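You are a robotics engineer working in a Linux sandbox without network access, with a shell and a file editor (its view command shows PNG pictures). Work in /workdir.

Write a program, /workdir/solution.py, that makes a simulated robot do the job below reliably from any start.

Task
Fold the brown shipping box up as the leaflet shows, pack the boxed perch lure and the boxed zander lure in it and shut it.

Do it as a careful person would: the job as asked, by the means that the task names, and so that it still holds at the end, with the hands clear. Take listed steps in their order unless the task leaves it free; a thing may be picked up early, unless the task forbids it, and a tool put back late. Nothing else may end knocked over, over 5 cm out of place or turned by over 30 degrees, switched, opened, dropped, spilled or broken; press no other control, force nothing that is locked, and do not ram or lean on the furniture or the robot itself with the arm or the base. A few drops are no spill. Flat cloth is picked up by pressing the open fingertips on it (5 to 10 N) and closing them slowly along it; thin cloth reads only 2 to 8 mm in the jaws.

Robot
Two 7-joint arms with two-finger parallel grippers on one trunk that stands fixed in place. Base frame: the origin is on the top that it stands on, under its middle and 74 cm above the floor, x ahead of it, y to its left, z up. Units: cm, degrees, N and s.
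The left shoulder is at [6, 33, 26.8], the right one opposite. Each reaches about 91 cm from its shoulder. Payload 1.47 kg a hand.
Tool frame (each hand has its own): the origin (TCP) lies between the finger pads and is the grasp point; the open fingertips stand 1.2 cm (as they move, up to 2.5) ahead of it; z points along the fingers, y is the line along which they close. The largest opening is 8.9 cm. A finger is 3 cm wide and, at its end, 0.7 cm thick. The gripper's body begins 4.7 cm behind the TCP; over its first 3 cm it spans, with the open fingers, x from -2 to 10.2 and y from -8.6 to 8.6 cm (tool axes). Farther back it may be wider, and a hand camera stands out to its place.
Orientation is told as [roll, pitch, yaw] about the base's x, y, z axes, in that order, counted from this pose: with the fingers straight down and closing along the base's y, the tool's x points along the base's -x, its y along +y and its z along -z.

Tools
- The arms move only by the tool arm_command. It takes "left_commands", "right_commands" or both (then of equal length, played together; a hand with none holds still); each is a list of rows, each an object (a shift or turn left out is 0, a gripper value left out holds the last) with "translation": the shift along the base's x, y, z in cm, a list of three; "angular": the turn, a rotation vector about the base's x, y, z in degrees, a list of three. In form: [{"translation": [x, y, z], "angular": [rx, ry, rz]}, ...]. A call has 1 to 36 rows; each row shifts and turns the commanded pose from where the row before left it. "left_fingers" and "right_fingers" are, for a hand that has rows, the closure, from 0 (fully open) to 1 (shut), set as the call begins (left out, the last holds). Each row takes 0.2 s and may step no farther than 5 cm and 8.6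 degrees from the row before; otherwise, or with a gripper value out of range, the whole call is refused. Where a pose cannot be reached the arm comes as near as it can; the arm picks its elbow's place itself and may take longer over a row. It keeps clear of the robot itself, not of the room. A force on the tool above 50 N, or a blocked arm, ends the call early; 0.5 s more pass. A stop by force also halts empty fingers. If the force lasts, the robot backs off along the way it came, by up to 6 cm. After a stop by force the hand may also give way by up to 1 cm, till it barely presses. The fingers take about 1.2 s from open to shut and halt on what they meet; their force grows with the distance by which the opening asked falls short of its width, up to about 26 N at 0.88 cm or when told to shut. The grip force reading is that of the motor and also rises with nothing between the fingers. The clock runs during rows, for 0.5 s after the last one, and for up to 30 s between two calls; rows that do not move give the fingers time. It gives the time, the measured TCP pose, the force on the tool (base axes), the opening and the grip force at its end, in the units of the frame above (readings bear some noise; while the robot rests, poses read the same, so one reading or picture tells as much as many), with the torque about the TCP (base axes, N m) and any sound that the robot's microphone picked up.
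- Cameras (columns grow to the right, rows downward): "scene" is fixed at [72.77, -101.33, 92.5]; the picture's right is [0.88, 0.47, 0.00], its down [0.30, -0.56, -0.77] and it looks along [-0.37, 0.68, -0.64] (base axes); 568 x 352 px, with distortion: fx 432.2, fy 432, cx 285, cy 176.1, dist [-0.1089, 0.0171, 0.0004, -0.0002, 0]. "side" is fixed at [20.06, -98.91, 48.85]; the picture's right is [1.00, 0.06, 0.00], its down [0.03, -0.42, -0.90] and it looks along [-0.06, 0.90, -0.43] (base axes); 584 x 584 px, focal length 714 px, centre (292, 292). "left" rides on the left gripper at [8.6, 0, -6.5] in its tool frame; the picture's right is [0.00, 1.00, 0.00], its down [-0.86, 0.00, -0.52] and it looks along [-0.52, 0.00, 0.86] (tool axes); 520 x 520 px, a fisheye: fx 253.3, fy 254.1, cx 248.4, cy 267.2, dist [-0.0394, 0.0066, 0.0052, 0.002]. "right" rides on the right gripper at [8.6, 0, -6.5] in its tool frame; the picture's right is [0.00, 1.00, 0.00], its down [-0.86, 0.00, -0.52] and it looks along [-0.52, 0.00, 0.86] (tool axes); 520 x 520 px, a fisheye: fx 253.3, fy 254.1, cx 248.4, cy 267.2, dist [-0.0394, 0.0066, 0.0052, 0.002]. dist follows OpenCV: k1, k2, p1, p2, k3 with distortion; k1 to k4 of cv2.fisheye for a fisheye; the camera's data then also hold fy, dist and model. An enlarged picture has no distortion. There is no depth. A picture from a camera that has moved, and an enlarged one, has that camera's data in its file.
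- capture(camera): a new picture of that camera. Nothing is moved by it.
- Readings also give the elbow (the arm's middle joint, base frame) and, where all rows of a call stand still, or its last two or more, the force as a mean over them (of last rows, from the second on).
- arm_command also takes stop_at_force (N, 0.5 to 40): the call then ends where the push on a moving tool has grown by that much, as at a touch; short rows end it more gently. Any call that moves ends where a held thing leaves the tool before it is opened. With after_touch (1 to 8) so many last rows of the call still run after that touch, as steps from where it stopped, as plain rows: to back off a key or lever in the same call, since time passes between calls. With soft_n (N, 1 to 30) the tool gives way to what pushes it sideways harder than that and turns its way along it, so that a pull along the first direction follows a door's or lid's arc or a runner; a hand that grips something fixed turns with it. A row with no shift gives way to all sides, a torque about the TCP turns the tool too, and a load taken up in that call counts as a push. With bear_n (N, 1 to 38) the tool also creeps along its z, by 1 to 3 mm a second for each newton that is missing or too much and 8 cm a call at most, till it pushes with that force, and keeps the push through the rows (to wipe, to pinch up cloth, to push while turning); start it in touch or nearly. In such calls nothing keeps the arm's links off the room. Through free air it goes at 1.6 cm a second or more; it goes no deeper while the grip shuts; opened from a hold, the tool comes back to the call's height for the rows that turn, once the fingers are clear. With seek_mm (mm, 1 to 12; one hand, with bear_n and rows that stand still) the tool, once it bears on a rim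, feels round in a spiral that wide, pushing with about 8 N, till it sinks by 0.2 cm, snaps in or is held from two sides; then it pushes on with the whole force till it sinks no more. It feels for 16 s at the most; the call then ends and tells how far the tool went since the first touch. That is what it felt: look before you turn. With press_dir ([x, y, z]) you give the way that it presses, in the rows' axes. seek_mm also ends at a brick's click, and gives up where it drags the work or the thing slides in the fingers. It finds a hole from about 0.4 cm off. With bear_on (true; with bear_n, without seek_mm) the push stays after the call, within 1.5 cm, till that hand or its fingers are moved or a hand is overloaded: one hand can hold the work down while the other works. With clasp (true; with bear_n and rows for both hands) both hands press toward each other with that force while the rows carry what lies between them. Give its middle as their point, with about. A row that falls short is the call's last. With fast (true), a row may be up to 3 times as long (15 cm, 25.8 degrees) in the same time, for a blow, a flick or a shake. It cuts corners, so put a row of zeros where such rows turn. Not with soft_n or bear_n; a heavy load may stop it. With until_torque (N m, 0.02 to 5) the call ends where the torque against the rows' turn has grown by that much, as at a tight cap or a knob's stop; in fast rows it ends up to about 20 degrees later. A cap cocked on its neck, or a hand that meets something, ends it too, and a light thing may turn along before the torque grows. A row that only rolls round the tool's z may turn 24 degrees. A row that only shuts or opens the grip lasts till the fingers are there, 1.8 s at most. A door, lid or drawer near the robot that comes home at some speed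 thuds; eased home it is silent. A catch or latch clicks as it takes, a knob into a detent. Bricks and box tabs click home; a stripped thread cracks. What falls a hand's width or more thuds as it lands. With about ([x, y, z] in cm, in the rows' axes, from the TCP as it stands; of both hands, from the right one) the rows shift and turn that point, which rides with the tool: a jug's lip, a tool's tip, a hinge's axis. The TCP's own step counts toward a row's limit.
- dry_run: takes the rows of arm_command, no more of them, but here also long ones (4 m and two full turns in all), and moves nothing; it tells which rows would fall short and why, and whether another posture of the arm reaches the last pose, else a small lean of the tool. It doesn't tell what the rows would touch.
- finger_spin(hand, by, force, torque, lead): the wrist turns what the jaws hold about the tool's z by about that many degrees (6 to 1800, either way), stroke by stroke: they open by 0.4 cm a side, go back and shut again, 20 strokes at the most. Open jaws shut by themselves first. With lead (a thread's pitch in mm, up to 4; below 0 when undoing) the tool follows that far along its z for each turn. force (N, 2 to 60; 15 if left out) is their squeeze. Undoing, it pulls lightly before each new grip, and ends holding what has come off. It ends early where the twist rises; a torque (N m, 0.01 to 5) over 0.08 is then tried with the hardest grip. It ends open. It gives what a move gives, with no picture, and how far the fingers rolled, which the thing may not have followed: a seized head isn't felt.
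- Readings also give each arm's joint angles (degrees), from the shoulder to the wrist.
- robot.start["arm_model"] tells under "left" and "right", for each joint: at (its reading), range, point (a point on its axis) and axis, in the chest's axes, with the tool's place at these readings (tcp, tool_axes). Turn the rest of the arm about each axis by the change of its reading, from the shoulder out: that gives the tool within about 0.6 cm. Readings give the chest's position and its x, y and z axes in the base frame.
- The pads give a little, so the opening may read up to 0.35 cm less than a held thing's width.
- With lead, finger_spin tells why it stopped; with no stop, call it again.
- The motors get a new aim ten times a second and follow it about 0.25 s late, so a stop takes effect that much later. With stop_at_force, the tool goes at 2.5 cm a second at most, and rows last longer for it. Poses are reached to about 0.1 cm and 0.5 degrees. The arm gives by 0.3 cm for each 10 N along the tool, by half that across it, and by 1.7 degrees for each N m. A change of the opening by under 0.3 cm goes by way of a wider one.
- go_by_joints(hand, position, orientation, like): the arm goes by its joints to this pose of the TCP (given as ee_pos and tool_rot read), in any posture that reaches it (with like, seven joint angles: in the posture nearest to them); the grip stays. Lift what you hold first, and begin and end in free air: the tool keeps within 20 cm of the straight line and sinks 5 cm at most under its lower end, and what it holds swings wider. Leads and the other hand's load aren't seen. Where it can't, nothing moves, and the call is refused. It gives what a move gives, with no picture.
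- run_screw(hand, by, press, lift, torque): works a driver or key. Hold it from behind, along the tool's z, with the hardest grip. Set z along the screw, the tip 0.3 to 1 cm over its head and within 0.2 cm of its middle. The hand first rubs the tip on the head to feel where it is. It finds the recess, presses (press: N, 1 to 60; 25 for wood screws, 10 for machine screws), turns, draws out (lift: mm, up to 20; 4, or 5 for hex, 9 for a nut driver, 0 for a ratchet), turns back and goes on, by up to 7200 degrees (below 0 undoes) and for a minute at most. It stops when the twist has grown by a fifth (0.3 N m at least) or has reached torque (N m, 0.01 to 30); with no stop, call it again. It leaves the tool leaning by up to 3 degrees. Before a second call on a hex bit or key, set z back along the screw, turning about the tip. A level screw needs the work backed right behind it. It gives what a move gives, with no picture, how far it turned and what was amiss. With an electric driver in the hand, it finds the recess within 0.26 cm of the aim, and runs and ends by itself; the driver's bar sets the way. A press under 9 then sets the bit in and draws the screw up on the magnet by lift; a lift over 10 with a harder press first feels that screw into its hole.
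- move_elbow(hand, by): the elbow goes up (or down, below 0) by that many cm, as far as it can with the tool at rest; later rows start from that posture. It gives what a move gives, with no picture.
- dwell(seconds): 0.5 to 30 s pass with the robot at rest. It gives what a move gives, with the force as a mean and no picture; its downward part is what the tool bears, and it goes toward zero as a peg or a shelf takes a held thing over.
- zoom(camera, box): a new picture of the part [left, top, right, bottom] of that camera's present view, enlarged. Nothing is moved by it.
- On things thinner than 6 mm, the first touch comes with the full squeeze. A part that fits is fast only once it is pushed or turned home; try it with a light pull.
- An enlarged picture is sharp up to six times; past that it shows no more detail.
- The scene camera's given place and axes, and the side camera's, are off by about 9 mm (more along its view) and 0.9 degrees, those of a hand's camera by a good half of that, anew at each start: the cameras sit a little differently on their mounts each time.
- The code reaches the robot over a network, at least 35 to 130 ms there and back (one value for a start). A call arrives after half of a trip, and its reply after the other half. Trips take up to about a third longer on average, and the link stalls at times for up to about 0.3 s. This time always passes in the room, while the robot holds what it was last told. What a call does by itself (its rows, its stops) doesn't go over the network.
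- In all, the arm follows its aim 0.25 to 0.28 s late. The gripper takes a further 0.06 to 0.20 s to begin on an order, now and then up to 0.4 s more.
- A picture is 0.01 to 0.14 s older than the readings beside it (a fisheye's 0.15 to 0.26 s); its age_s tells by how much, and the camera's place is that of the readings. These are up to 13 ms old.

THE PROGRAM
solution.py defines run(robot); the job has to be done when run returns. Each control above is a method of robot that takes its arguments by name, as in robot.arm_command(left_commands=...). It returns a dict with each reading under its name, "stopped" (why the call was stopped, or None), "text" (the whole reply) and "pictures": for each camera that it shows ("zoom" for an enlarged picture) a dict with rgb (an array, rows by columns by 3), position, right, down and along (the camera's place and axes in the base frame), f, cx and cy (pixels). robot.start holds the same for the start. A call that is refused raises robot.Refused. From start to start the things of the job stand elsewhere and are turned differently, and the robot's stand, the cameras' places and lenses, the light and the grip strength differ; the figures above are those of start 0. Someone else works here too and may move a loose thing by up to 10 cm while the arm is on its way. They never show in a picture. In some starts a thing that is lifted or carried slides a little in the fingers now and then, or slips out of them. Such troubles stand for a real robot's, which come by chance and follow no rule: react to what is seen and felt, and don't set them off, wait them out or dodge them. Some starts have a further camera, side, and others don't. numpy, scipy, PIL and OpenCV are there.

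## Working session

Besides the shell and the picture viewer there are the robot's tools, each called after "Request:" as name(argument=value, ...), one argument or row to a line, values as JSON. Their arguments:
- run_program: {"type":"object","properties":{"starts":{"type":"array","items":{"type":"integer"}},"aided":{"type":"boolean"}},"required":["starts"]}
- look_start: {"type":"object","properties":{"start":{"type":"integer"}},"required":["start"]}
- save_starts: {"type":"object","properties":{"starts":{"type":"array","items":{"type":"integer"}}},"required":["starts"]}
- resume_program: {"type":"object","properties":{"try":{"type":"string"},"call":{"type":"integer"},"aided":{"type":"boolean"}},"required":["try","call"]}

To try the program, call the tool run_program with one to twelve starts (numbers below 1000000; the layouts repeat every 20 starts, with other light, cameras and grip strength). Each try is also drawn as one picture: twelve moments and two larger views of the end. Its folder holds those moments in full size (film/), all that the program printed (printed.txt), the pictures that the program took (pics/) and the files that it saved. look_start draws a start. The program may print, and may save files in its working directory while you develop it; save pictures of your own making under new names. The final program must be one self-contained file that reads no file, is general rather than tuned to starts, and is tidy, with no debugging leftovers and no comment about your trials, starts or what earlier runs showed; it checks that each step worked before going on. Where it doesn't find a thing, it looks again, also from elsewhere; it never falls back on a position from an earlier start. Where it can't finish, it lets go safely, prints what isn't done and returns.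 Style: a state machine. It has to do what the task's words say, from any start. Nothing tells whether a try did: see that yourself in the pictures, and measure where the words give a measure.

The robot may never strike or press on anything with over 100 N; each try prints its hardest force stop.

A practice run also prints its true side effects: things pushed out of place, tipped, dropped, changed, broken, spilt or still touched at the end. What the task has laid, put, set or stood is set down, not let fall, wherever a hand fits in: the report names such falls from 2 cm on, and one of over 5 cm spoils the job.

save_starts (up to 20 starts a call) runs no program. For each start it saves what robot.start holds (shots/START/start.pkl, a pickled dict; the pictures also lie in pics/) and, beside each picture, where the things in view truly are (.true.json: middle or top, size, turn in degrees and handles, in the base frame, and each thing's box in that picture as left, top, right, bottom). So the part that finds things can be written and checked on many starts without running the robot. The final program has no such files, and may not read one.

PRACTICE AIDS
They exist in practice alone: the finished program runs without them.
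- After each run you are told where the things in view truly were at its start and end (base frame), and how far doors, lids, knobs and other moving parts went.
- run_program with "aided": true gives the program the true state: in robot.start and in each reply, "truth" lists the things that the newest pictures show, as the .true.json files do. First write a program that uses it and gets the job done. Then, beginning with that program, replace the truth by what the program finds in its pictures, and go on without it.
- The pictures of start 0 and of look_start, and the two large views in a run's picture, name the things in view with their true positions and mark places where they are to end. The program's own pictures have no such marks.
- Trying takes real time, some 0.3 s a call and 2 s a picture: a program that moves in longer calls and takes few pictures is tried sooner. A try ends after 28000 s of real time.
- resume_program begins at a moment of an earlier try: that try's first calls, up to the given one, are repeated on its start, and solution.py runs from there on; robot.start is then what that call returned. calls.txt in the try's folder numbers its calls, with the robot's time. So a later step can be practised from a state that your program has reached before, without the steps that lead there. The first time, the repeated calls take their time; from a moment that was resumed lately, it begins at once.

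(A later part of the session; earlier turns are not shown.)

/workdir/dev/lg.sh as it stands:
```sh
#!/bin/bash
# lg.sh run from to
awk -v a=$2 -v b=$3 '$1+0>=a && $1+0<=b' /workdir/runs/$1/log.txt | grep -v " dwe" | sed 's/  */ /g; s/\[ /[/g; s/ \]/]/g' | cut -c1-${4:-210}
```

Request:
run_program(
  starts=[20,23,29,37],
  aided=true,
)

```text
start 20: the program ran to its end; ended at 1273 s after 630 calls; force stops 1, the hardest at 50 N; side effects: none; picture: runs/065_start20/film.png
truly, at the start (base frame, cm): brown shipping box middle [17.8, -16.6, 0.2], turned 180.0 degrees; boxed perch lure middle [24.7, 21.2, 1.9], turned 1.0 degrees; brown shipping box inside top [17.8, -16.7, 0.3], turned 180.0 degrees; boxed zander lure middle [24.5, 29.7, 1.9], turned 1.0 degrees; boxed roach lure middle [24.4, 38.3, 1.9], turned 1.0 degrees; order board middle [24.6, 28.9, 0.6], turned 1.0 degrees; brown shipping box left front ear middle [30.3, -7.3, 0.2], turned to -0.0 degrees (shut 90.0, open 0.0); brown shipping box left side middle [30.2, -16.6, 0.2], turned to -0.0 degrees (shut 90.0, open 0.0); brown shipping box left back ear middle [30.2, -25.9, 0.2], turned to 0.0 degrees (shut 90.0, open 0.0); brown shipping box front wall middle [17.8, -6.8, 0.2], turned to -0.0 degrees (shut 90.0, open 0.0); brown shipping box wall top middle [17.8, -3.5, 0.2], turned to 0.0 degrees (shut 90.0, open 0.0); brown shipping box inner wall middle [17.8, -0.1, 0.2], turned to 0.0 degrees (shut 90.0, open 0.0); brown shipping box back wall middle [17.7, -26.3, 0.2], turned to -0.0 degrees (shut 90.0, open 0.0); brown shipping box left lid wing middle [28.9, -35.8, 0.2], turned to 0.0 degrees (shut 90.0, open 0.0)
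truly, at the end (base frame, cm): brown shipping box middle [30.0, -5.6, 0.2], turned 180.0 degrees; boxed perch lure middle [30.1, -3.8, 1.3], turned 0.0 degrees; brown shipping box inside top [30.0, -5.8, 0.3], turned 180.0 degrees; boxed zander lure middle [29.9, -9.1, 1.3], turned 0.0 degrees; brown shipping box wall top middle [30.0, 0.7, 6.3], turned to 82.1 degrees (shut 90.0, open 0.0); brown shipping box lid middle [30.0, -6.3, 6.3], turned to 91.4 degrees (shut 90.0, open 0.0); brown shipping box lid flap middle [30.0, -0.1, 3.8], turned to 88.4 degrees (shut 90.0, open 0.0); brown shipping box inner wall middle [30.0, 0.3, 3.3], turned to 97.1 degrees (shut 90.0, open 0.0); brown shipping box front wall middle [30.0, 1.1, 3.2], turned to 89.6 degrees (shut 90.0, open 0.0); brown shipping box left front ear middle [36.5, 0.7, 3.2], turned to 89.6 degrees (shut 90.0, open 0.0); brown shipping box back wall middle [29.9, -12.4, 3.2], turned to 87.9 degrees (shut 90.0, open 0.0); brown shipping box right front ear middle [23.5, 0.8, 3.2], turned to 89.6 degrees (shut 90.0, open 0.0); brown shipping box left back ear middle [36.4, -12.0, 3.2], turned to 89.5 degrees (shut 90.0, open 0.0); brown shipping box right back ear middle [23.5, -11.9, 3.2], turned to 89.5 degrees (shut 90.0, open 0.0); brown shipping box left lid wing middle [38.9, -6.0, 4.1], turned to 89.9 degrees (shut 90.0, open 0.0); brown shipping box right lid wing middle [21.1, -6.0, 4.1], turned to 92.0 degrees (shut 90.0, open 0.0)
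truly, parts that move: brown shipping box left front ear turns from 90 (shut) to 0 (open) degrees: -0 at the start, -31.9 to 151.6 on the way, 89.6 at the end; brown shipping box left side turns from 90 (shut) to 0 (open) degrees: -0 at the start, -0 to 148.1 on the way, 89.5 at the end; brown shipping box left back ear turns from 90 (shut) to 0 (open) degrees: 0 at the start, -31.9 to 151.8 on the way, 89.5 at the end; brown shipping box front wall turns from 90 (shut) to 0 (open) degrees: -0 at the start, -0.1 to 90.4 on the way, 89.6 at the end; brown shipping box wall top turns from 90 (shut) to 0 (open) degrees: 0 at the start, -0.1 to 98 on the way, 82.1 at the end; brown shipping box inner wall turns from 90 (shut) to 0 (open) degrees: 0 at the start, 0 to 109.3 on the way, 97.1 at the end; brown shipping box back wall turns from 90 (shut) to 0 (open) degrees: -0 at the start, -1.2 to 90.4 on the way, 87.9 at the end; brown shipping box left lid wing turns from 90 (shut) to 0 (open) degrees: 0 at the start, -0.1 to 161.1 on the way, 89.9 at the end
22 Setback: stopped in row 6 (right hand): the force on the tool passed its limit at 50 N (the readings are from after the stop); the
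291     measure fw 49/50 wt 48/57 iw 52/23 lead 72 OFF
325 Setback: stopped in row 4 (right hand): the held thing left the tool; the commanded pose is now the measured one.
332     measure fw 53/51 wt 36/57 iw 45/24 lead 30 OFF
332 Not done yet: lock the front wall.
627 The box is folded, packed and shut.

start 23: the program ran to its end; ended at 1216 s after 614 calls; force stops 0; side effects: none; picture: runs/065_start23/film.png
truly, at the start (base frame, cm): brown shipping box middle [23.5, -15.1, 0.2], turned 160.0 degrees; boxed perch lure middle [27.2, 36.1, 1.9], turned 164.0 degrees; brown shipping box inside top [23.5, -15.2, 0.3], turned 160.0 degrees; boxed zander lure middle [24.8, 27.9, 1.9], turned 164.0 degrees; brown shipping box left front ear middle [38.4, -10.6, 0.2], turned to -0.0 degrees (shut 90.0, open 0.0); brown shipping box inner wall middle [29.1, 0.4, 0.2], turned to 0.0 degrees (shut 90.0, open 0.0); order board middle [25.0, 28.6, 0.6], turned 164.0 degrees; brown shipping box wall top middle [28.0, -2.7, 0.2], turned to 0.0 degrees (shut 90.0, open 0.0); brown shipping box left side middle [35.3, -19.3, 0.2], turned to -0.0 degrees (shut 90.0, open 0.0); brown shipping box front wall middle [26.8, -5.9, 0.2], turned to -0.0 degrees (shut 90.0, open 0.0); boxed roach lure middle [22.3, 19.6, 1.9], turned 164.0 degrees; brown shipping box left back ear middle [32.1, -28.0, 0.2], turned to 0.0 degrees (shut 90.0, open 0.0)
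truly, at the end (base frame, cm): brown shipping box middle [29.9, -5.4, 0.2], turned 180.0 degrees; boxed perch lure middle [29.8, -3.5, 1.3], turned 179.0 degrees; brown shipping box inside top [29.9, -5.6, 0.3], turned 180.0 degrees; boxed zander lure middle [29.9, -8.9, 1.3], turned 180.0 degrees; brown shipping box wall top middle [29.9, 1.0, 6.3], turned to 82.9 degrees (shut 90.0, open 0.0); brown shipping box lid middle [29.9, -6.1, 6.3], turned to 91.4 degrees (shut 90.0, open 0.0); brown shipping box lid flap middle [29.9, 0.1, 3.8], turned to 88.4 degrees (shut 90.0, open 0.0); brown shipping box inner wall middle [29.9, 0.6, 3.3], turned to 96.3 degrees (shut 90.0, open 0.0); brown shipping box front wall middle [29.9, 1.3, 3.2], turned to 89.6 degrees (shut 90.0, open 0.0); brown shipping box left front ear middle [36.3, 1.0, 3.2], turned to 89.6 degrees (shut 90.0, open 0.0); brown shipping box back wall middle [29.9, -12.2, 3.2], turned to 87.9 degrees (shut 90.0, open 0.0); brown shipping box right front ear middle [23.4, 1.0, 3.2], turned to 89.6 degrees (shut 90.0, open 0.0); brown shipping box left back ear middle [36.3, -11.7, 3.2], turned to 89.5 degrees (shut 90.0, open 0.0); brown shipping box right back ear middle [23.4, -11.7, 3.2], turned to 89.5 degrees (shut 90.0, open 0.0); brown shipping box left lid wing middle [38.8, -5.8, 4.1], turned to 89.8 degrees (shut 90.0, open 0.0); brown shipping box left side middle [39.3, -5.4, 3.2], turned to 89.9 degrees (shut 90.0, open 0.0)
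truly, parts that move: brown shipping box left front ear turns from 90 (shut) to 0 (open) degrees: -0 at the start, -39 to 149.1 on the way, 89.6 at the end; brown shipping box inner wall turns from 90 (shut) to 0 (open) degrees: 0 at the start, 0 to 109.1 on the way, 96.3 at the end; brown shipping box wall top turns from 90 (shut) to 0 (open) degrees: 0 at the start, 0 to 98.1 on the way, 82.9 at the end; brown shipping box left side turns from 90 (shut) to 0 (open) degrees: -0 at the start, -0 to 149.8 on the way, 89.9 at the end; brown shipping box front wall turns from 90 (shut) to 0 (open) degrees: -0 at the start, -0 to 90.4 on the way, 89.6 at the end; brown shipping box left back ear turns from 90 (shut) to 0 (open) degrees: 0 at the start, -39 to 150.6 on the way, 89.5 at the end; brown shipping box right front ear turns from 90 (shut) to 0 (open) degrees: -0 at the start, -56.8 to 152.4 on the way, 89.6 at the end; brown shipping box back wall turns from 90 (shut) to 0 (open) degrees: -0 at the start, -1.1 to 90.4 on the way, 87.9 at the end
262     measure fw 50/50 wt 48/57 iw 50/24 lead 50 OFF
465 Setback: the left arm cannot go there.
472 Setback: the left arm cannot go there.
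478 Setback: the left arm cannot go there.
527 Setback: the left arm ran into something.
611 The box is folded, packed and shut.

start 29: the program ran to its end; ended at 707 s after 349 calls; force stops 1, the hardest at 50 N; side effects: none; picture: runs/065_start29/film.png
truly, at the start (base frame, cm): brown shipping box middle [31.9, -8.4, 0.2], turned 126.0 degrees; boxed perch lure middle [30.4, 17.0, 1.9], turned 18.0 degrees; brown shipping box inside top [31.8, -8.5, 0.3], turned 126.0 degrees; boxed zander lure middle [27.8, 25.2, 1.9], turned 18.0 degrees; brown shipping box left front ear middle [46.8, -13.0, 0.2], turned to -0.0 degrees (shut 90.0, open 0.0); brown shipping box left side middle [39.3, -18.5, 0.2], turned to -0.0 degrees (shut 90.0, open 0.0); brown shipping box front wall middle [39.8, -2.6, 0.2], turned to -0.0 degrees (shut 90.0, open 0.0); brown shipping box wall top middle [42.5, -0.6, 0.2], turned to -0.0 degrees (shut 90.0, open 0.0); brown shipping box inner wall middle [45.2, 1.3, 0.2], turned to -0.0 degrees (shut 90.0, open 0.0); order board middle [28.0, 24.5, 0.6], turned 18.0 degrees; boxed roach lure middle [25.1, 33.4, 1.9], turned 18.0 degrees; brown shipping box left back ear middle [31.8, -23.9, 0.2], turned to 0.0 degrees (shut 90.0, open 0.0); brown shipping box back wall middle [24.1, -14.1, 0.2], turned to -0.0 degrees (shut 90.0, open 0.0); brown shipping box right front ear middle [32.1, 7.1, 0.2], turned to -0.0 degrees (shut 90.0, open 0.0); brown shipping box right side middle [24.6, 1.7, 0.2], turned to -0.0 degrees (shut 90.0, open 0.0); brown shipping box left lid wing middle [23.0, -28.8, 0.2], turned to 0.0 degrees (shut 90.0, open 0.0)
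truly, at the end (base frame, cm): brown shipping box middle [42.2, -20.6, 0.2], turned -14.0 degrees; boxed perch lure middle [30.4, 17.0, 1.9], turned 18.0 degrees; brown shipping box inside top [42.3, -20.4, 0.3], turned -14.0 degrees; boxed zander lure middle [27.8, 25.2, 1.9], turned 18.0 degrees; brown shipping box inner wall middle [39.9, -29.7, 7.4], turned to 24.3 degrees (shut 90.0, open 0.0); brown shipping box wall top middle [39.5, -31.4, 4.6], turned to 56.8 degrees (shut 90.0, open 0.0); brown shipping box left back ear middle [37.4, -12.6, 3.4], turned to 85.5 degrees (shut 90.0, open 0.0); brown shipping box right back ear middle [50.2, -15.8, 3.3], turned to 86.0 degrees (shut 90.0, open 0.0); brown shipping box front wall middle [40.1, -29.2, 2.2], turned to 42.0 degrees (shut 90.0, open 0.0); brown shipping box right front ear middle [47.1, -28.5, 3.3], turned to 86.4 degrees (shut 90.0, open 0.0); brown shipping box back wall middle [44.6, -11.1, 0.5], turned to 6.2 degrees (shut 90.0, open 0.0); brown shipping box left side middle [32.9, -18.2, 3.2], turned to 86.6 degrees (shut 90.0, open 0.0); brown shipping box left front ear middle [34.2, -25.3, 3.4], turned to 86.0 degrees (shut 90.0, open 0.0); brown shipping box right side middle [51.5, -22.9, 3.2], turned to 87.3 degrees (shut 90.0, open 0.0); brown shipping box lid middle [46.8, -2.3, 1.4], turned to -0.7 degrees (shut 90.0, open 0.0); brown shipping box left lid wing middle [36.1, 0.8, 1.4], turned to 0.3 degrees (shut 90.0, open 0.0)
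truly, parts that move: brown shipping box left front ear turns from 90 (shut) to 0 (open) degrees: -0 at the start, -43.3 to 150.2 on the way, 86 at the end; brown shipping box left side turns from 90 (shut) to 0 (open) degrees: -0 at the start, -0 to 150.8 on the way, 86.6 at the end; brown shipping box front wall turns from 90 (shut) to 0 (open) degrees: -0 at the start, -0.1 to 90.5 on the way, 42 at the end; brown shipping box wall top turns from 90 (shut) to 0 (open) degrees: -0 at the start, -0 to 98.2 on the way, 56.8 at the end; brown shipping box inner wall turns from 90 (shut) to 0 (open) degrees: -0 at the start, -0 to 47.2 on the way, 24.3 at the end; brown shipping box left back ear turns from 90 (shut) to 0 (open) degrees: 0 at the start, -43.2 to 150.7 on the way, 85.5 at the end; brown shipping box back wall turns from 90 (shut) to 0 (open) degrees: -0 at the start, -1.4 to 6.2 on the way, 6.2 at the end; brown shipping box right front ear turns from 90 (shut) to 0 (open) degrees: -0 at the start, -44.9 to 150.5 on the way, 86.4 at the end
245     measure fw 50/50 wt 48/57 iw 49/25 lead 48 OFF
262 Setback: stopped in row 4 (right hand): the held thing left the tool; the commanded pose is now the measured one.
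265 Setback: stopped in row 12 (left hand): the force on the tool passed its limit at 50 N (the readings are from after the stop); the
271     measure fw 43/45 wt 48/57 iw 35/24 lead 35 OFF
271 Not done yet: lock the front wall.
287 Setback: stopped in row 4 (right hand): the held thing left the tool; the commanded pose is now the measured one.
294     measure fw 22/42 wt 36/57 iw 43/24 lead 12 OFF
294 Not done yet: lock the front wall.
303 Setback: the box has moved.
338 Setback: the box is not to be seen.
345     measure fw 29/42 wt 48/57 iw 49/24 lead 47 OFF
345 Not done yet: lock the front wall.
345 Cannot go on: dev limit.
346 Not done: lock the front wall; crease the right wing; crease the left wing; crease the flap; raise the back wall; pack the perch l

start 37: the program ran to its end; ended at 1212 s after 581 calls; force stops 1, the hardest at 50 N; side effects: none; picture: runs/065_start37/film.png
truly, at the start (base frame, cm): brown shipping box middle [18.7, 4.0, 0.2], turned 140.0 degrees; boxed perch lure middle [36.3, 44.1, 1.9], turned 77.0 degrees; brown shipping box inside top [18.6, 3.8, 0.3], turned 140.0 degrees; boxed zander lure middle [27.9, 46.1, 1.9], turned 76.0 degrees; brown shipping box left front ear middle [34.2, 3.0, 0.2], turned to -0.0 degrees (shut 90.0, open 0.0); brown shipping box left side middle [28.3, -4.1, 0.2], turned to -0.0 degrees (shut 90.0, open 0.0); brown shipping box inner wall middle [29.3, 16.6, 0.2], turned to 0.0 degrees (shut 90.0, open 0.0); brown shipping box wall top middle [27.2, 14.0, 0.2], turned to 0.0 degrees (shut 90.0, open 0.0); brown shipping box front wall middle [25.0, 11.4, 0.2], turned to -0.0 degrees (shut 90.0, open 0.0); order board middle [28.7, 45.9, 0.6], turned 76.0 degrees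; brown shipping box left back ear middle [22.3, -11.1, 0.2], turned to 0.0 degrees (shut 90.0, open 0.0); boxed roach lure middle [19.6, 48.1, 1.9], turned 76.0 degrees; brown shipping box back wall middle [12.5, -3.5, 0.2], turned to -0.0 degrees (shut 90.0, open 0.0); brown shipping box right front ear middle [15.2, 19.1, 0.2], turned to -0.0 degrees (shut 90.0, open 0.0); brown shipping box left lid wing middle [14.9, -17.9, 0.2], turned to 0.0 degrees (shut 90.0, open 0.0)
truly, at the end (base frame, cm): brown shipping box middle [36.0, 3.3, 0.2], turned -179.0 degrees; boxed perch lure middle [35.9, 5.1, 1.3], turned -179.0 degrees; brown shipping box inside top [36.0, 3.1, 0.3], turned -179.0 degrees; boxed zander lure middle [36.0, -0.2, 1.3], turned -180.0 degrees; brown shipping box wall top middle [35.9, 9.6, 6.3], turned to 82.8 degrees (shut 90.0, open 0.0); brown shipping box lid middle [36.0, 2.6, 6.3], turned to 91.3 degrees (shut 90.0, open 0.0); brown shipping box lid flap middle [35.9, 8.8, 3.8], turned to 88.5 degrees (shut 90.0, open 0.0); brown shipping box inner wall middle [35.9, 9.2, 3.3], turned to 96.5 degrees (shut 90.0, open 0.0); brown shipping box front wall middle [35.9, 10.0, 3.2], turned to 89.6 degrees (shut 90.0, open 0.0); brown shipping box left front ear middle [42.4, 9.7, 3.2], turned to 89.6 degrees (shut 90.0, open 0.0); brown shipping box right front ear middle [29.5, 9.6, 3.2], turned to 89.6 degrees (shut 90.0, open 0.0); brown shipping box back wall middle [36.1, -3.5, 3.2], turned to 87.9 degrees (shut 90.0, open 0.0); brown shipping box left back ear middle [42.5, -3.0, 3.2], turned to 89.5 degrees (shut 90.0, open 0.0); brown shipping box left lid wing middle [44.9, 3.0, 4.1], turned to 90.8 degrees (shut 90.0, open 0.0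); brown shipping box right lid wing middle [27.1, 2.8, 4.1], turned to 92.1 degrees (shut 90.0, open 0.0); brown shipping box left side middle [45.4, 3.4, 3.2], turned to 89.6 degrees (shut 90.0, open 0.0)
truly, parts that move: brown shipping box left front ear turns from 90 (shut) to 0 (open) degrees: -0 at the start, -52.4 to 151.8 on the way, 89.6 at the end; brown shipping box left side turns from 90 (shut) to 0 (open) degrees: -0 at the start, -0 to 153.3 on the way, 89.6 at the end; brown shipping box inner wall turns from 90 (shut) to 0 (open) degrees: 0 at the start, 0 to 108.7 on the way, 96.5 at the end; brown shipping box wall top turns from 90 (shut) to 0 (open) degrees: 0 at the start, 0 to 98.1 on the way, 82.8 at the end; brown shipping box front wall turns from 90 (shut) to 0 (open) degrees: -0 at the start, -0.1 to 90.4 on the way, 89.6 at the end; brown shipping box left back ear turns from 90 (shut) to 0 (open) degrees: 0 at the start, -52.3 to 149.2 on the way, 89.5 at the end; brown shipping box back wall turns from 90 (shut) to 0 (open) degrees: -0 at the start, -1 to 90.4 on the way, 87.9 at the end; brown shipping box right front ear turns from 90 (shut) to 0 (open) degrees: -0 at the start, -51 to 151.8 on the way, 89.6 at the end
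261     measure fw 50/50 wt 48/57 iw 48/23 lead 46 OFF
277 Setback: stopped in row 4 (right hand): the held thing left the tool; the commanded pose is now the measured one.
280 Setback: stopped in row 9 (left hand): the force on the tool passed its limit at 50 N (the readings are from after the stop); the 
286     measure fw 53/52 wt 36/57 iw 44/24 lead 26 OFF
286 Not done yet: lock the front wall.
578 The box is folded, packed and shut.
```

```bash
cd /workdir; dev/lg.sh 065_start29 250 296 190 | grep -v "dwe  *$"; dev/lg.sh 065_start37 274 310 190 | grep -v "dwe  *$"; dev/lg.sh 065_start23 275 284 190 | grep -v "dwe  *$"
```

```text
253 537 look30 [42.4 -27.2 -4.] fw=50 iw=25 lbe=86 lfe=86 ls=87 rbe=87 rfe=86 rs=87 wt=57 
253 537 track box moved [-0.1 0.2 -0.1] error [0. 0.2 -0.1] 0.0 quality 0.91 302 
254 538 arm l* tip[-1. 9.2 11.4] F[-0.9 -1.1 -0.2] o0.0 r* tip[2.4 -10.8 12.5] F[-0.9 -0.2 -0.5] o4.5 
255 543 arm stop_at_force=6 l* tip[-0.9 5. 1.1] F[0.5 -0.4 0.1] o0.0 
256 545 arm stop_at_force=2 l* tip[-0.9 4.7 0.5] F[0.3 -0.2 0.] o0.0 (touch)
257 547 arm bear_n=22 l* tip[-0.6 4.4 0.3] F[-6.3 6.7 22.8] o0.0 
259 548 look31 [42.7 -27.6 -4.] fw=49 iw=25 lbe=86 lfe=86 ls=87 rbe=87 rfe=86 rs=87 wt=57 
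259 548 track box moved [0.4 -0.4 0.5] error [0.2 0.1 0.4] 0.0 quality 0.88 132 
260 552 arm stop_at_force=6 l tip[-0.5 4.3 0.3] F[-4.1 5.1 22.4] o0.0 r* tip[2.7 -10.9 5.8] F[-0.6 0.4 0.2] o4.5 
261 558 arm l tip[-0.5 4.3 0.3] F[-3.1 3.6 21.] o0.0 r* tip[2.7 -4.9 1.7] F[-0.8 -5.2 5.7] o4.7 
262 560 arm l tip[-0.5 4.3 0.3] F[-4.6 4.3 21.1] o0.0 r* tip[2.6 -5.1 1.3] F[-0.8 1.8 1.3] o4.5 stopped in row 4 (right hand): the held thing left the tool; the commanded pose is now the mea
262 560 Setback: stopped in row 4 (right hand): the held thing left the tool; the commanded pose is now the measured one.
264 563 arm l tip[-0.5 4.2 0.3] F[-2.4 4.1 21.7] o0.0 r* tip[2.7 -5.1 1.7] F[-0.6 2.1 0.1] o6.6 
265 566 arm r* tip[2.8 -5.3 12.7] F[0.4 -0.3 0.1] o6.5 stops so far: 1, the hardest at 50 N stopped in row 12 (left hand): the force on the tool passed its limit at 50 N (the readings are fr
265 566 Setback: stopped in row 12 (left hand): the force on the tool passed its limit at 50 N (the readings are from after the stop); the commanded pose is now the measured one.
267 568 arm l tip[-0.5 4.3 0.4] F[-0.5 -1.4 2.5] o0.0 r* tip[2.7 -5.2 15.] F[0.1 -0.3 -0.2] o6.5 
268 571 arm l* tip[-0.3 4.4 14.5] F[-0.2 0.4 0.] o0.0 
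271 572 look32 [42.5 -28.3 -6.] bw=4 fw=45 iw=24 lbe=86 lfe=86 ls=87 rbe=86 rfe=86 rs=87 wt=57 
271 572 track box moved [-0.1 -0.9 -2.7] error [0.1 0. -0.5] 0.0 quality 0.50 313 
271 572 measure fw 43/45 wt 48/57 iw 35/24 lead 35 OFF
271 572 Not done yet: lock the front wall.
271 572 PLAY lock_front lock the front wall [0] right .. at [42.7 -28.2 353.8] score 8.5 cpu 45
272 578 arm r* tip[2.7 -4.2 14.7] F[-0.2 -0. -0.3] o4.5 
273 580 go_ r* tip[2.5 -11.5 12.5] F[1.2 -0.3 0.] o4.5 q[-30 5 -2 131 40 71 -49] dq2 
274 581 go_ l* tip[-0.9 9.1 11.4] F[0.4 0.6 -0.5] o0.0 q[50 26 0 102 25 38 -154] dq1 
278 582 look33 [42.5 -28.3 -6.] bw=4 fw=45 iw=24 lbe=86 lfe=86 ls=87 rbe=86 rfe=86 rs=87 wt=57 
278 582 track box moved [-0. -0. -0.1] error [0.1 0.1 -0.3] -0.0 quality 0.55 320 
279 584 arm l* tip[-1.1 9.1 11.5] F[-0.7 -0.4 -0.2] o0.0 r* tip[2.5 -11.4 12.6] F[-0.4 0.3 -0.1] o4.5 
280 589 arm stop_at_force=6 l* tip[-1.1 5. 1.2] F[-0.3 -0.3 0.3] o0.0 
281 591 arm stop_at_force=2 l* tip[-1.2 4.7 0.5] F[-0.2 -0.1 -0.3] o0.0 (touch)
282 594 arm bear_n=22 l* tip[-0.8 4.4 0.3] F[-6.2 7.1 22.4] o0.0 
284 595 look34 [42.9 -28.8 -6.] bw=4 fw=45 iw=24 lbe=86 lfe=86 ls=87 rbe=86 rfe=86 rs=87 wt=57 
284 595 track box moved [0.4 -0.4 0.3] error [0.1 0.2 0.] -0.0 quality 0.69 138 
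285 598 arm stop_at_force=6 l tip[-0.7 4.3 0.3] F[-3.4 3.2 21.8] o0.0 r* tip[2.7 -11.7 5.9] F[-0.4 -0. 0.1] o4.5 
286 605 arm l tip[-0.7 4.2 0.3] F[-2.1 4.4 20.6] o0.0 r* tip[2.9 -5.2 1.9] F[0. -6.9 8.4] o4.7 
287 606 arm l tip[-0.7 4.2 0.3] F[-2.4 3. 21.6] o0.0 r* tip[2.9 -5.3 1.5] F[-0. 0.3 0.2] o4.5 stops so far: 1, the hardest at 50 N stopped in row 4 (right hand): the held thing left the tool
287 606 Setback: stopped in row 4 (right hand): the held thing left the tool; the commanded pose is now the measured one.
289 609 arm l tip[-0.6 4.2 0.3] F[-2.4 2.7 20.5] o0.0 r* tip[2.9 -5.3 1.8] F[0.5 1.8 0.5] o6.5 
290 613 arm l tip[-0.6 4.4 0.3] F[-1.3 3.8 20.5] o0.0 r* tip[2.9 -5.4 15.1] F[0.3 -0.5 -0.1] o6.8 
291 616 arm l* tip[-1.1 4.8 12.9] F[-0.6 -0.2 -0.1] o0.0 
294 617 look35 [42.5 -30.7 -9.] bw=6 fw=42 iw=24 lbe=86 lfe=86 ls=87 rbe=86 rfe=86 rs=87 wt=57 
294 617 track box moved [-0.1 -0. -1.8] error [0.3 2.3 1.1] -0.0 quality 0.45 344 BIG
294 617 measure fw 22/42 wt 36/57 iw 43/24 lead 12 OFF
294 617 Not done yet: lock the front wall.
294 617 PLAY slide_box right .. at [43. -28.5 350.6] score 8.1 cpu 56
295 629 arm r* tip[2.8 -5. 14.6] F[0.8 0.2 0.4] o3.6 
296 630 go_ r* tip[7.6 -5.5 19.7] F[0.1 -0.1 0.] o3.6 q[-4 -13 0 134 3 50 -24] dq2 
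274 609 look33 [39.2 -21.7 0.] fw=50 iw=23 lbe=86 lfe=87 ls=88 rbe=88 rfe=87 rs=89 wt=57 
274 609 track box moved [0.2 -0.2 0.5] error [-0. 0.2 0.2] 0.0 quality 0.88 128 
275 612 arm stop_at_force=6 l tip[-0.7 4.2 0.3] F[-4.1 4.9 22.5] o0.0 r* tip[2.6 -11.1 5.9] F[0.2 0. 0.9] o4.5 
276 619 arm l tip[-0.7 4.2 0.3] F[-3.8 4.1 21.4] o0.0 r* tip[2.6 -4.9 1.7] F[-0.3 -5.1 6.9] o4.7 
277 620 arm l tip[-0.7 4.2 0.3] F[-3.5 5.1 22.] o0.0 r* tip[2.6 -5.1 1.3] F[-0.2 3.2 0.9] o4.6 stopped in row 4 (right hand): the held thing left the tool; the commanded pose is now the meas
277 620 Setback: stopped in row 4 (right hand): the held thing left the tool; the commanded pose is now the measured one.
279 623 arm l tip[-0.7 4.2 0.3] F[-2.5 5.1 21.5] o0.0 r* tip[2.7 -5.1 1.7] F[0. 0. 0.4] o6.6 
280 625 arm r* tip[2.7 -5.2 9.5] F[1.3 0.5 1.6] o6.6 stops so far: 1, the hardest at 50 N stopped in row 9 (left hand): the force on the tool passed its limit at 50 N (the readings are from 
280 625 Setback: stopped in row 9 (left hand): the force on the tool passed its limit at 50 N (the readings are from after the stop); the commanded pose is now the measured one.
282 628 arm l tip[-0.7 4.3 0.4] F[-0.4 0.9 2.9] o0.0 r* tip[2.6 -5.2 14.8] F[0.4 -0.8 0.2] o6.6 
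283 631 arm l* tip[-0.7 4.3 14.7] F[-0.7 -0.1 -0.4] o0.0 
286 632 look34 [39.2 -21.8 -1.] fw=52 iw=24 lbe=85 lfe=87 ls=88 rbe=87 rfe=87 rs=89 wt=57 
286 632 track box moved [0. -0.3 -1.2] error [-0. 0.1 -0.2] 0.0 quality 0.90 328 
286 632 measure fw 53/52 wt 36/57 iw 44/24 lead 26 OFF
286 632 Not done yet: lock the front wall.
286 632 PLAY lock_front lock the front wall [0] right .. at [39.2 -21.7 359.] score 8.2 cpu 61
287 637 arm r* tip[2.5 -4.8 14.5] F[0.2 0.1 -0.1] o4.5 
288 639 go_ r* tip[2.5 -10.7 12.5] F[0.2 -0.5 -0.1] o4.5 q[-21 -2 -3 140 42 68 -47] dq3 
289 640 go_ l* tip[-1. 9.1 11.4] F[-0. 0.8 -0.2] o0.0 q[47 13 4 123 27 30 -152] dq4 
293 641 look35 [39.2 -21.8 -1.] fw=52 iw=24 lbe=85 lfe=87 ls=88 rbe=87 rfe=87 rs=89 wt=57 
293 641 track box moved [-0. 0. -0.1] error [-0. 0.1 -0.1] -0.0 quality 0.97 342 
294 643 arm l* tip[-1. 9.1 11.5] F[-0.3 -0.2 0.2] o0.0 r* tip[2.5 -10.6 12.4] F[-0.1 -0.4 -0.4] o4.5 
295 648 arm stop_at_force=6 l* tip[-1.1 4.8 1.2] F[-0.4 0.8 -0.2] o0.0 
296 650 arm stop_at_force=2 l* tip[-1.1 4.5 0.5] F[0.5 -0.5 0.5] o0.0 (touch)
297 652 arm bear_n=22 l* tip[-0.9 4.3 0.3] F[-4.3 4.4 20.3] o0.0 
299 654 look36 [39.4 -22. -1.] fw=50 iw=24 lbe=85 lfe=87 ls=88 rbe=87 rfe=87 rs=88 wt=57 
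299 654 track box moved [0.2 -0.2 0.1] error [0. 0.1 -0.] -0.0 quality 0.94 132 
300 657 arm stop_at_force=6 l tip[-0.8 4.2 0.3] F[-4.2 5.9 21.9] o0.0 r* tip[2.6 -10.8 5.9] F[0.6 0.4 -0.6] o4.5 
301 664 arm l tip[-0.8 4.2 0.3] F[-4.2 2.5 21.1] o0.0 r* tip[2.7 -4.9 1.6] F[-1.1 -3.5 5.8] o4.6 
302 666 arm l tip[-0.8 4.2 0.3] F[-3.8 3.2 20.7] o0.0 r* tip[2.7 -6.2 0.8] F[0.9 2.9 0.3] o4.5 
303 668 arm l tip[-0.7 4. 0.3] F[-2.4 0.7 20.5] o0.0 r* tip[2.6 -6.4 0.8] F[-1.7 -0.9 5.2] o2.0 
305 672 arm bear_n=5 l* tip[-0.8 4.4 0.4] F[1. 0.1 6.1] o0.0 r tip[2.7 -6.5 0.7] F[0.2 -2.3 2.7] o0.9 
306 673 arm l* tip[-1.2 9.1 11.] F[-0.5 -0. 0.3] o0.0 r tip[2.7 -6.4 0.8] F[1.5 -0.7 3.] o0.9 
307 675 arm r* tip[2.8 -6.4 0.7] F[-5.3 -2.5 19.9] o0.9 
308 678 arm r* tip[2.7 -6.3 0.7] F[-0.1 0.2 0.3] o3.0 
309 679 arm r* tip[2.8 -6.4 8.] F[0.3 0.4 -0.1] o3.0 
310 681 arm r* tip[2.8 -6.4 7.] F[-0.1 -1. 0.3] o0.0 
275 578 look33 [33.4 -24.6 10.] fw=50 iw=24 lbe=86 lfe=86 ls=86 rbe=85 rfe=88 rs=89 wt=57 
275 578 track box moved [0.2 -0.3 -0.1] error [0.1 -0. -0.3] 0.0 quality 0.88 122 
276 582 arm stop_at_force=6 l tip[-0.8 4.5 0.3] F[-2.5 4.5 21.] o0.0 r* tip[2.6 -11.1 5.8] F[-0.1 0.5 0.3] o4.5 
277 588 arm l tip[-0.8 4.4 0.3] F[-3.7 4.7 20.5] o0.0 r* tip[2.6 -4.9 1.5] F[1.7 -2.1 1.1] o4.6 
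278 591 arm l tip[-0.8 4.4 0.3] F[-2.6 4.3 20.8] o0.0 r* tip[2.5 -6.4 0.8] F[-1.9 2.4 1.4] o4.5 
279 593 arm l tip[-0.7 4.1 0.3] F[-0.4 0.3 22.3] o0.0 r* tip[2.6 -6.6 0.7] F[-0.2 -3.1 5.1] o2.1 
281 596 arm bear_n=5 l* tip[-0.8 4.6 0.4] F[0.5 1.2 4.7] o0.0 r tip[2.6 -6.6 0.7] F[0.3 -3.4 0.9] o0.9 
282 598 arm l* tip[-1. 9.2 10.8] F[-0.1 -0.3 0.4] o0.0 r tip[2.6 -6.5 0.7] F[-1. -2.2 3.8] o0.9 
283 600 arm r* tip[2.7 -6.5 0.7] F[-8. 0.8 22.5] o0.9 
284 603 arm r* tip[2.6 -6.5 0.7] F[0.2 1. -0.1] o3.0 
```

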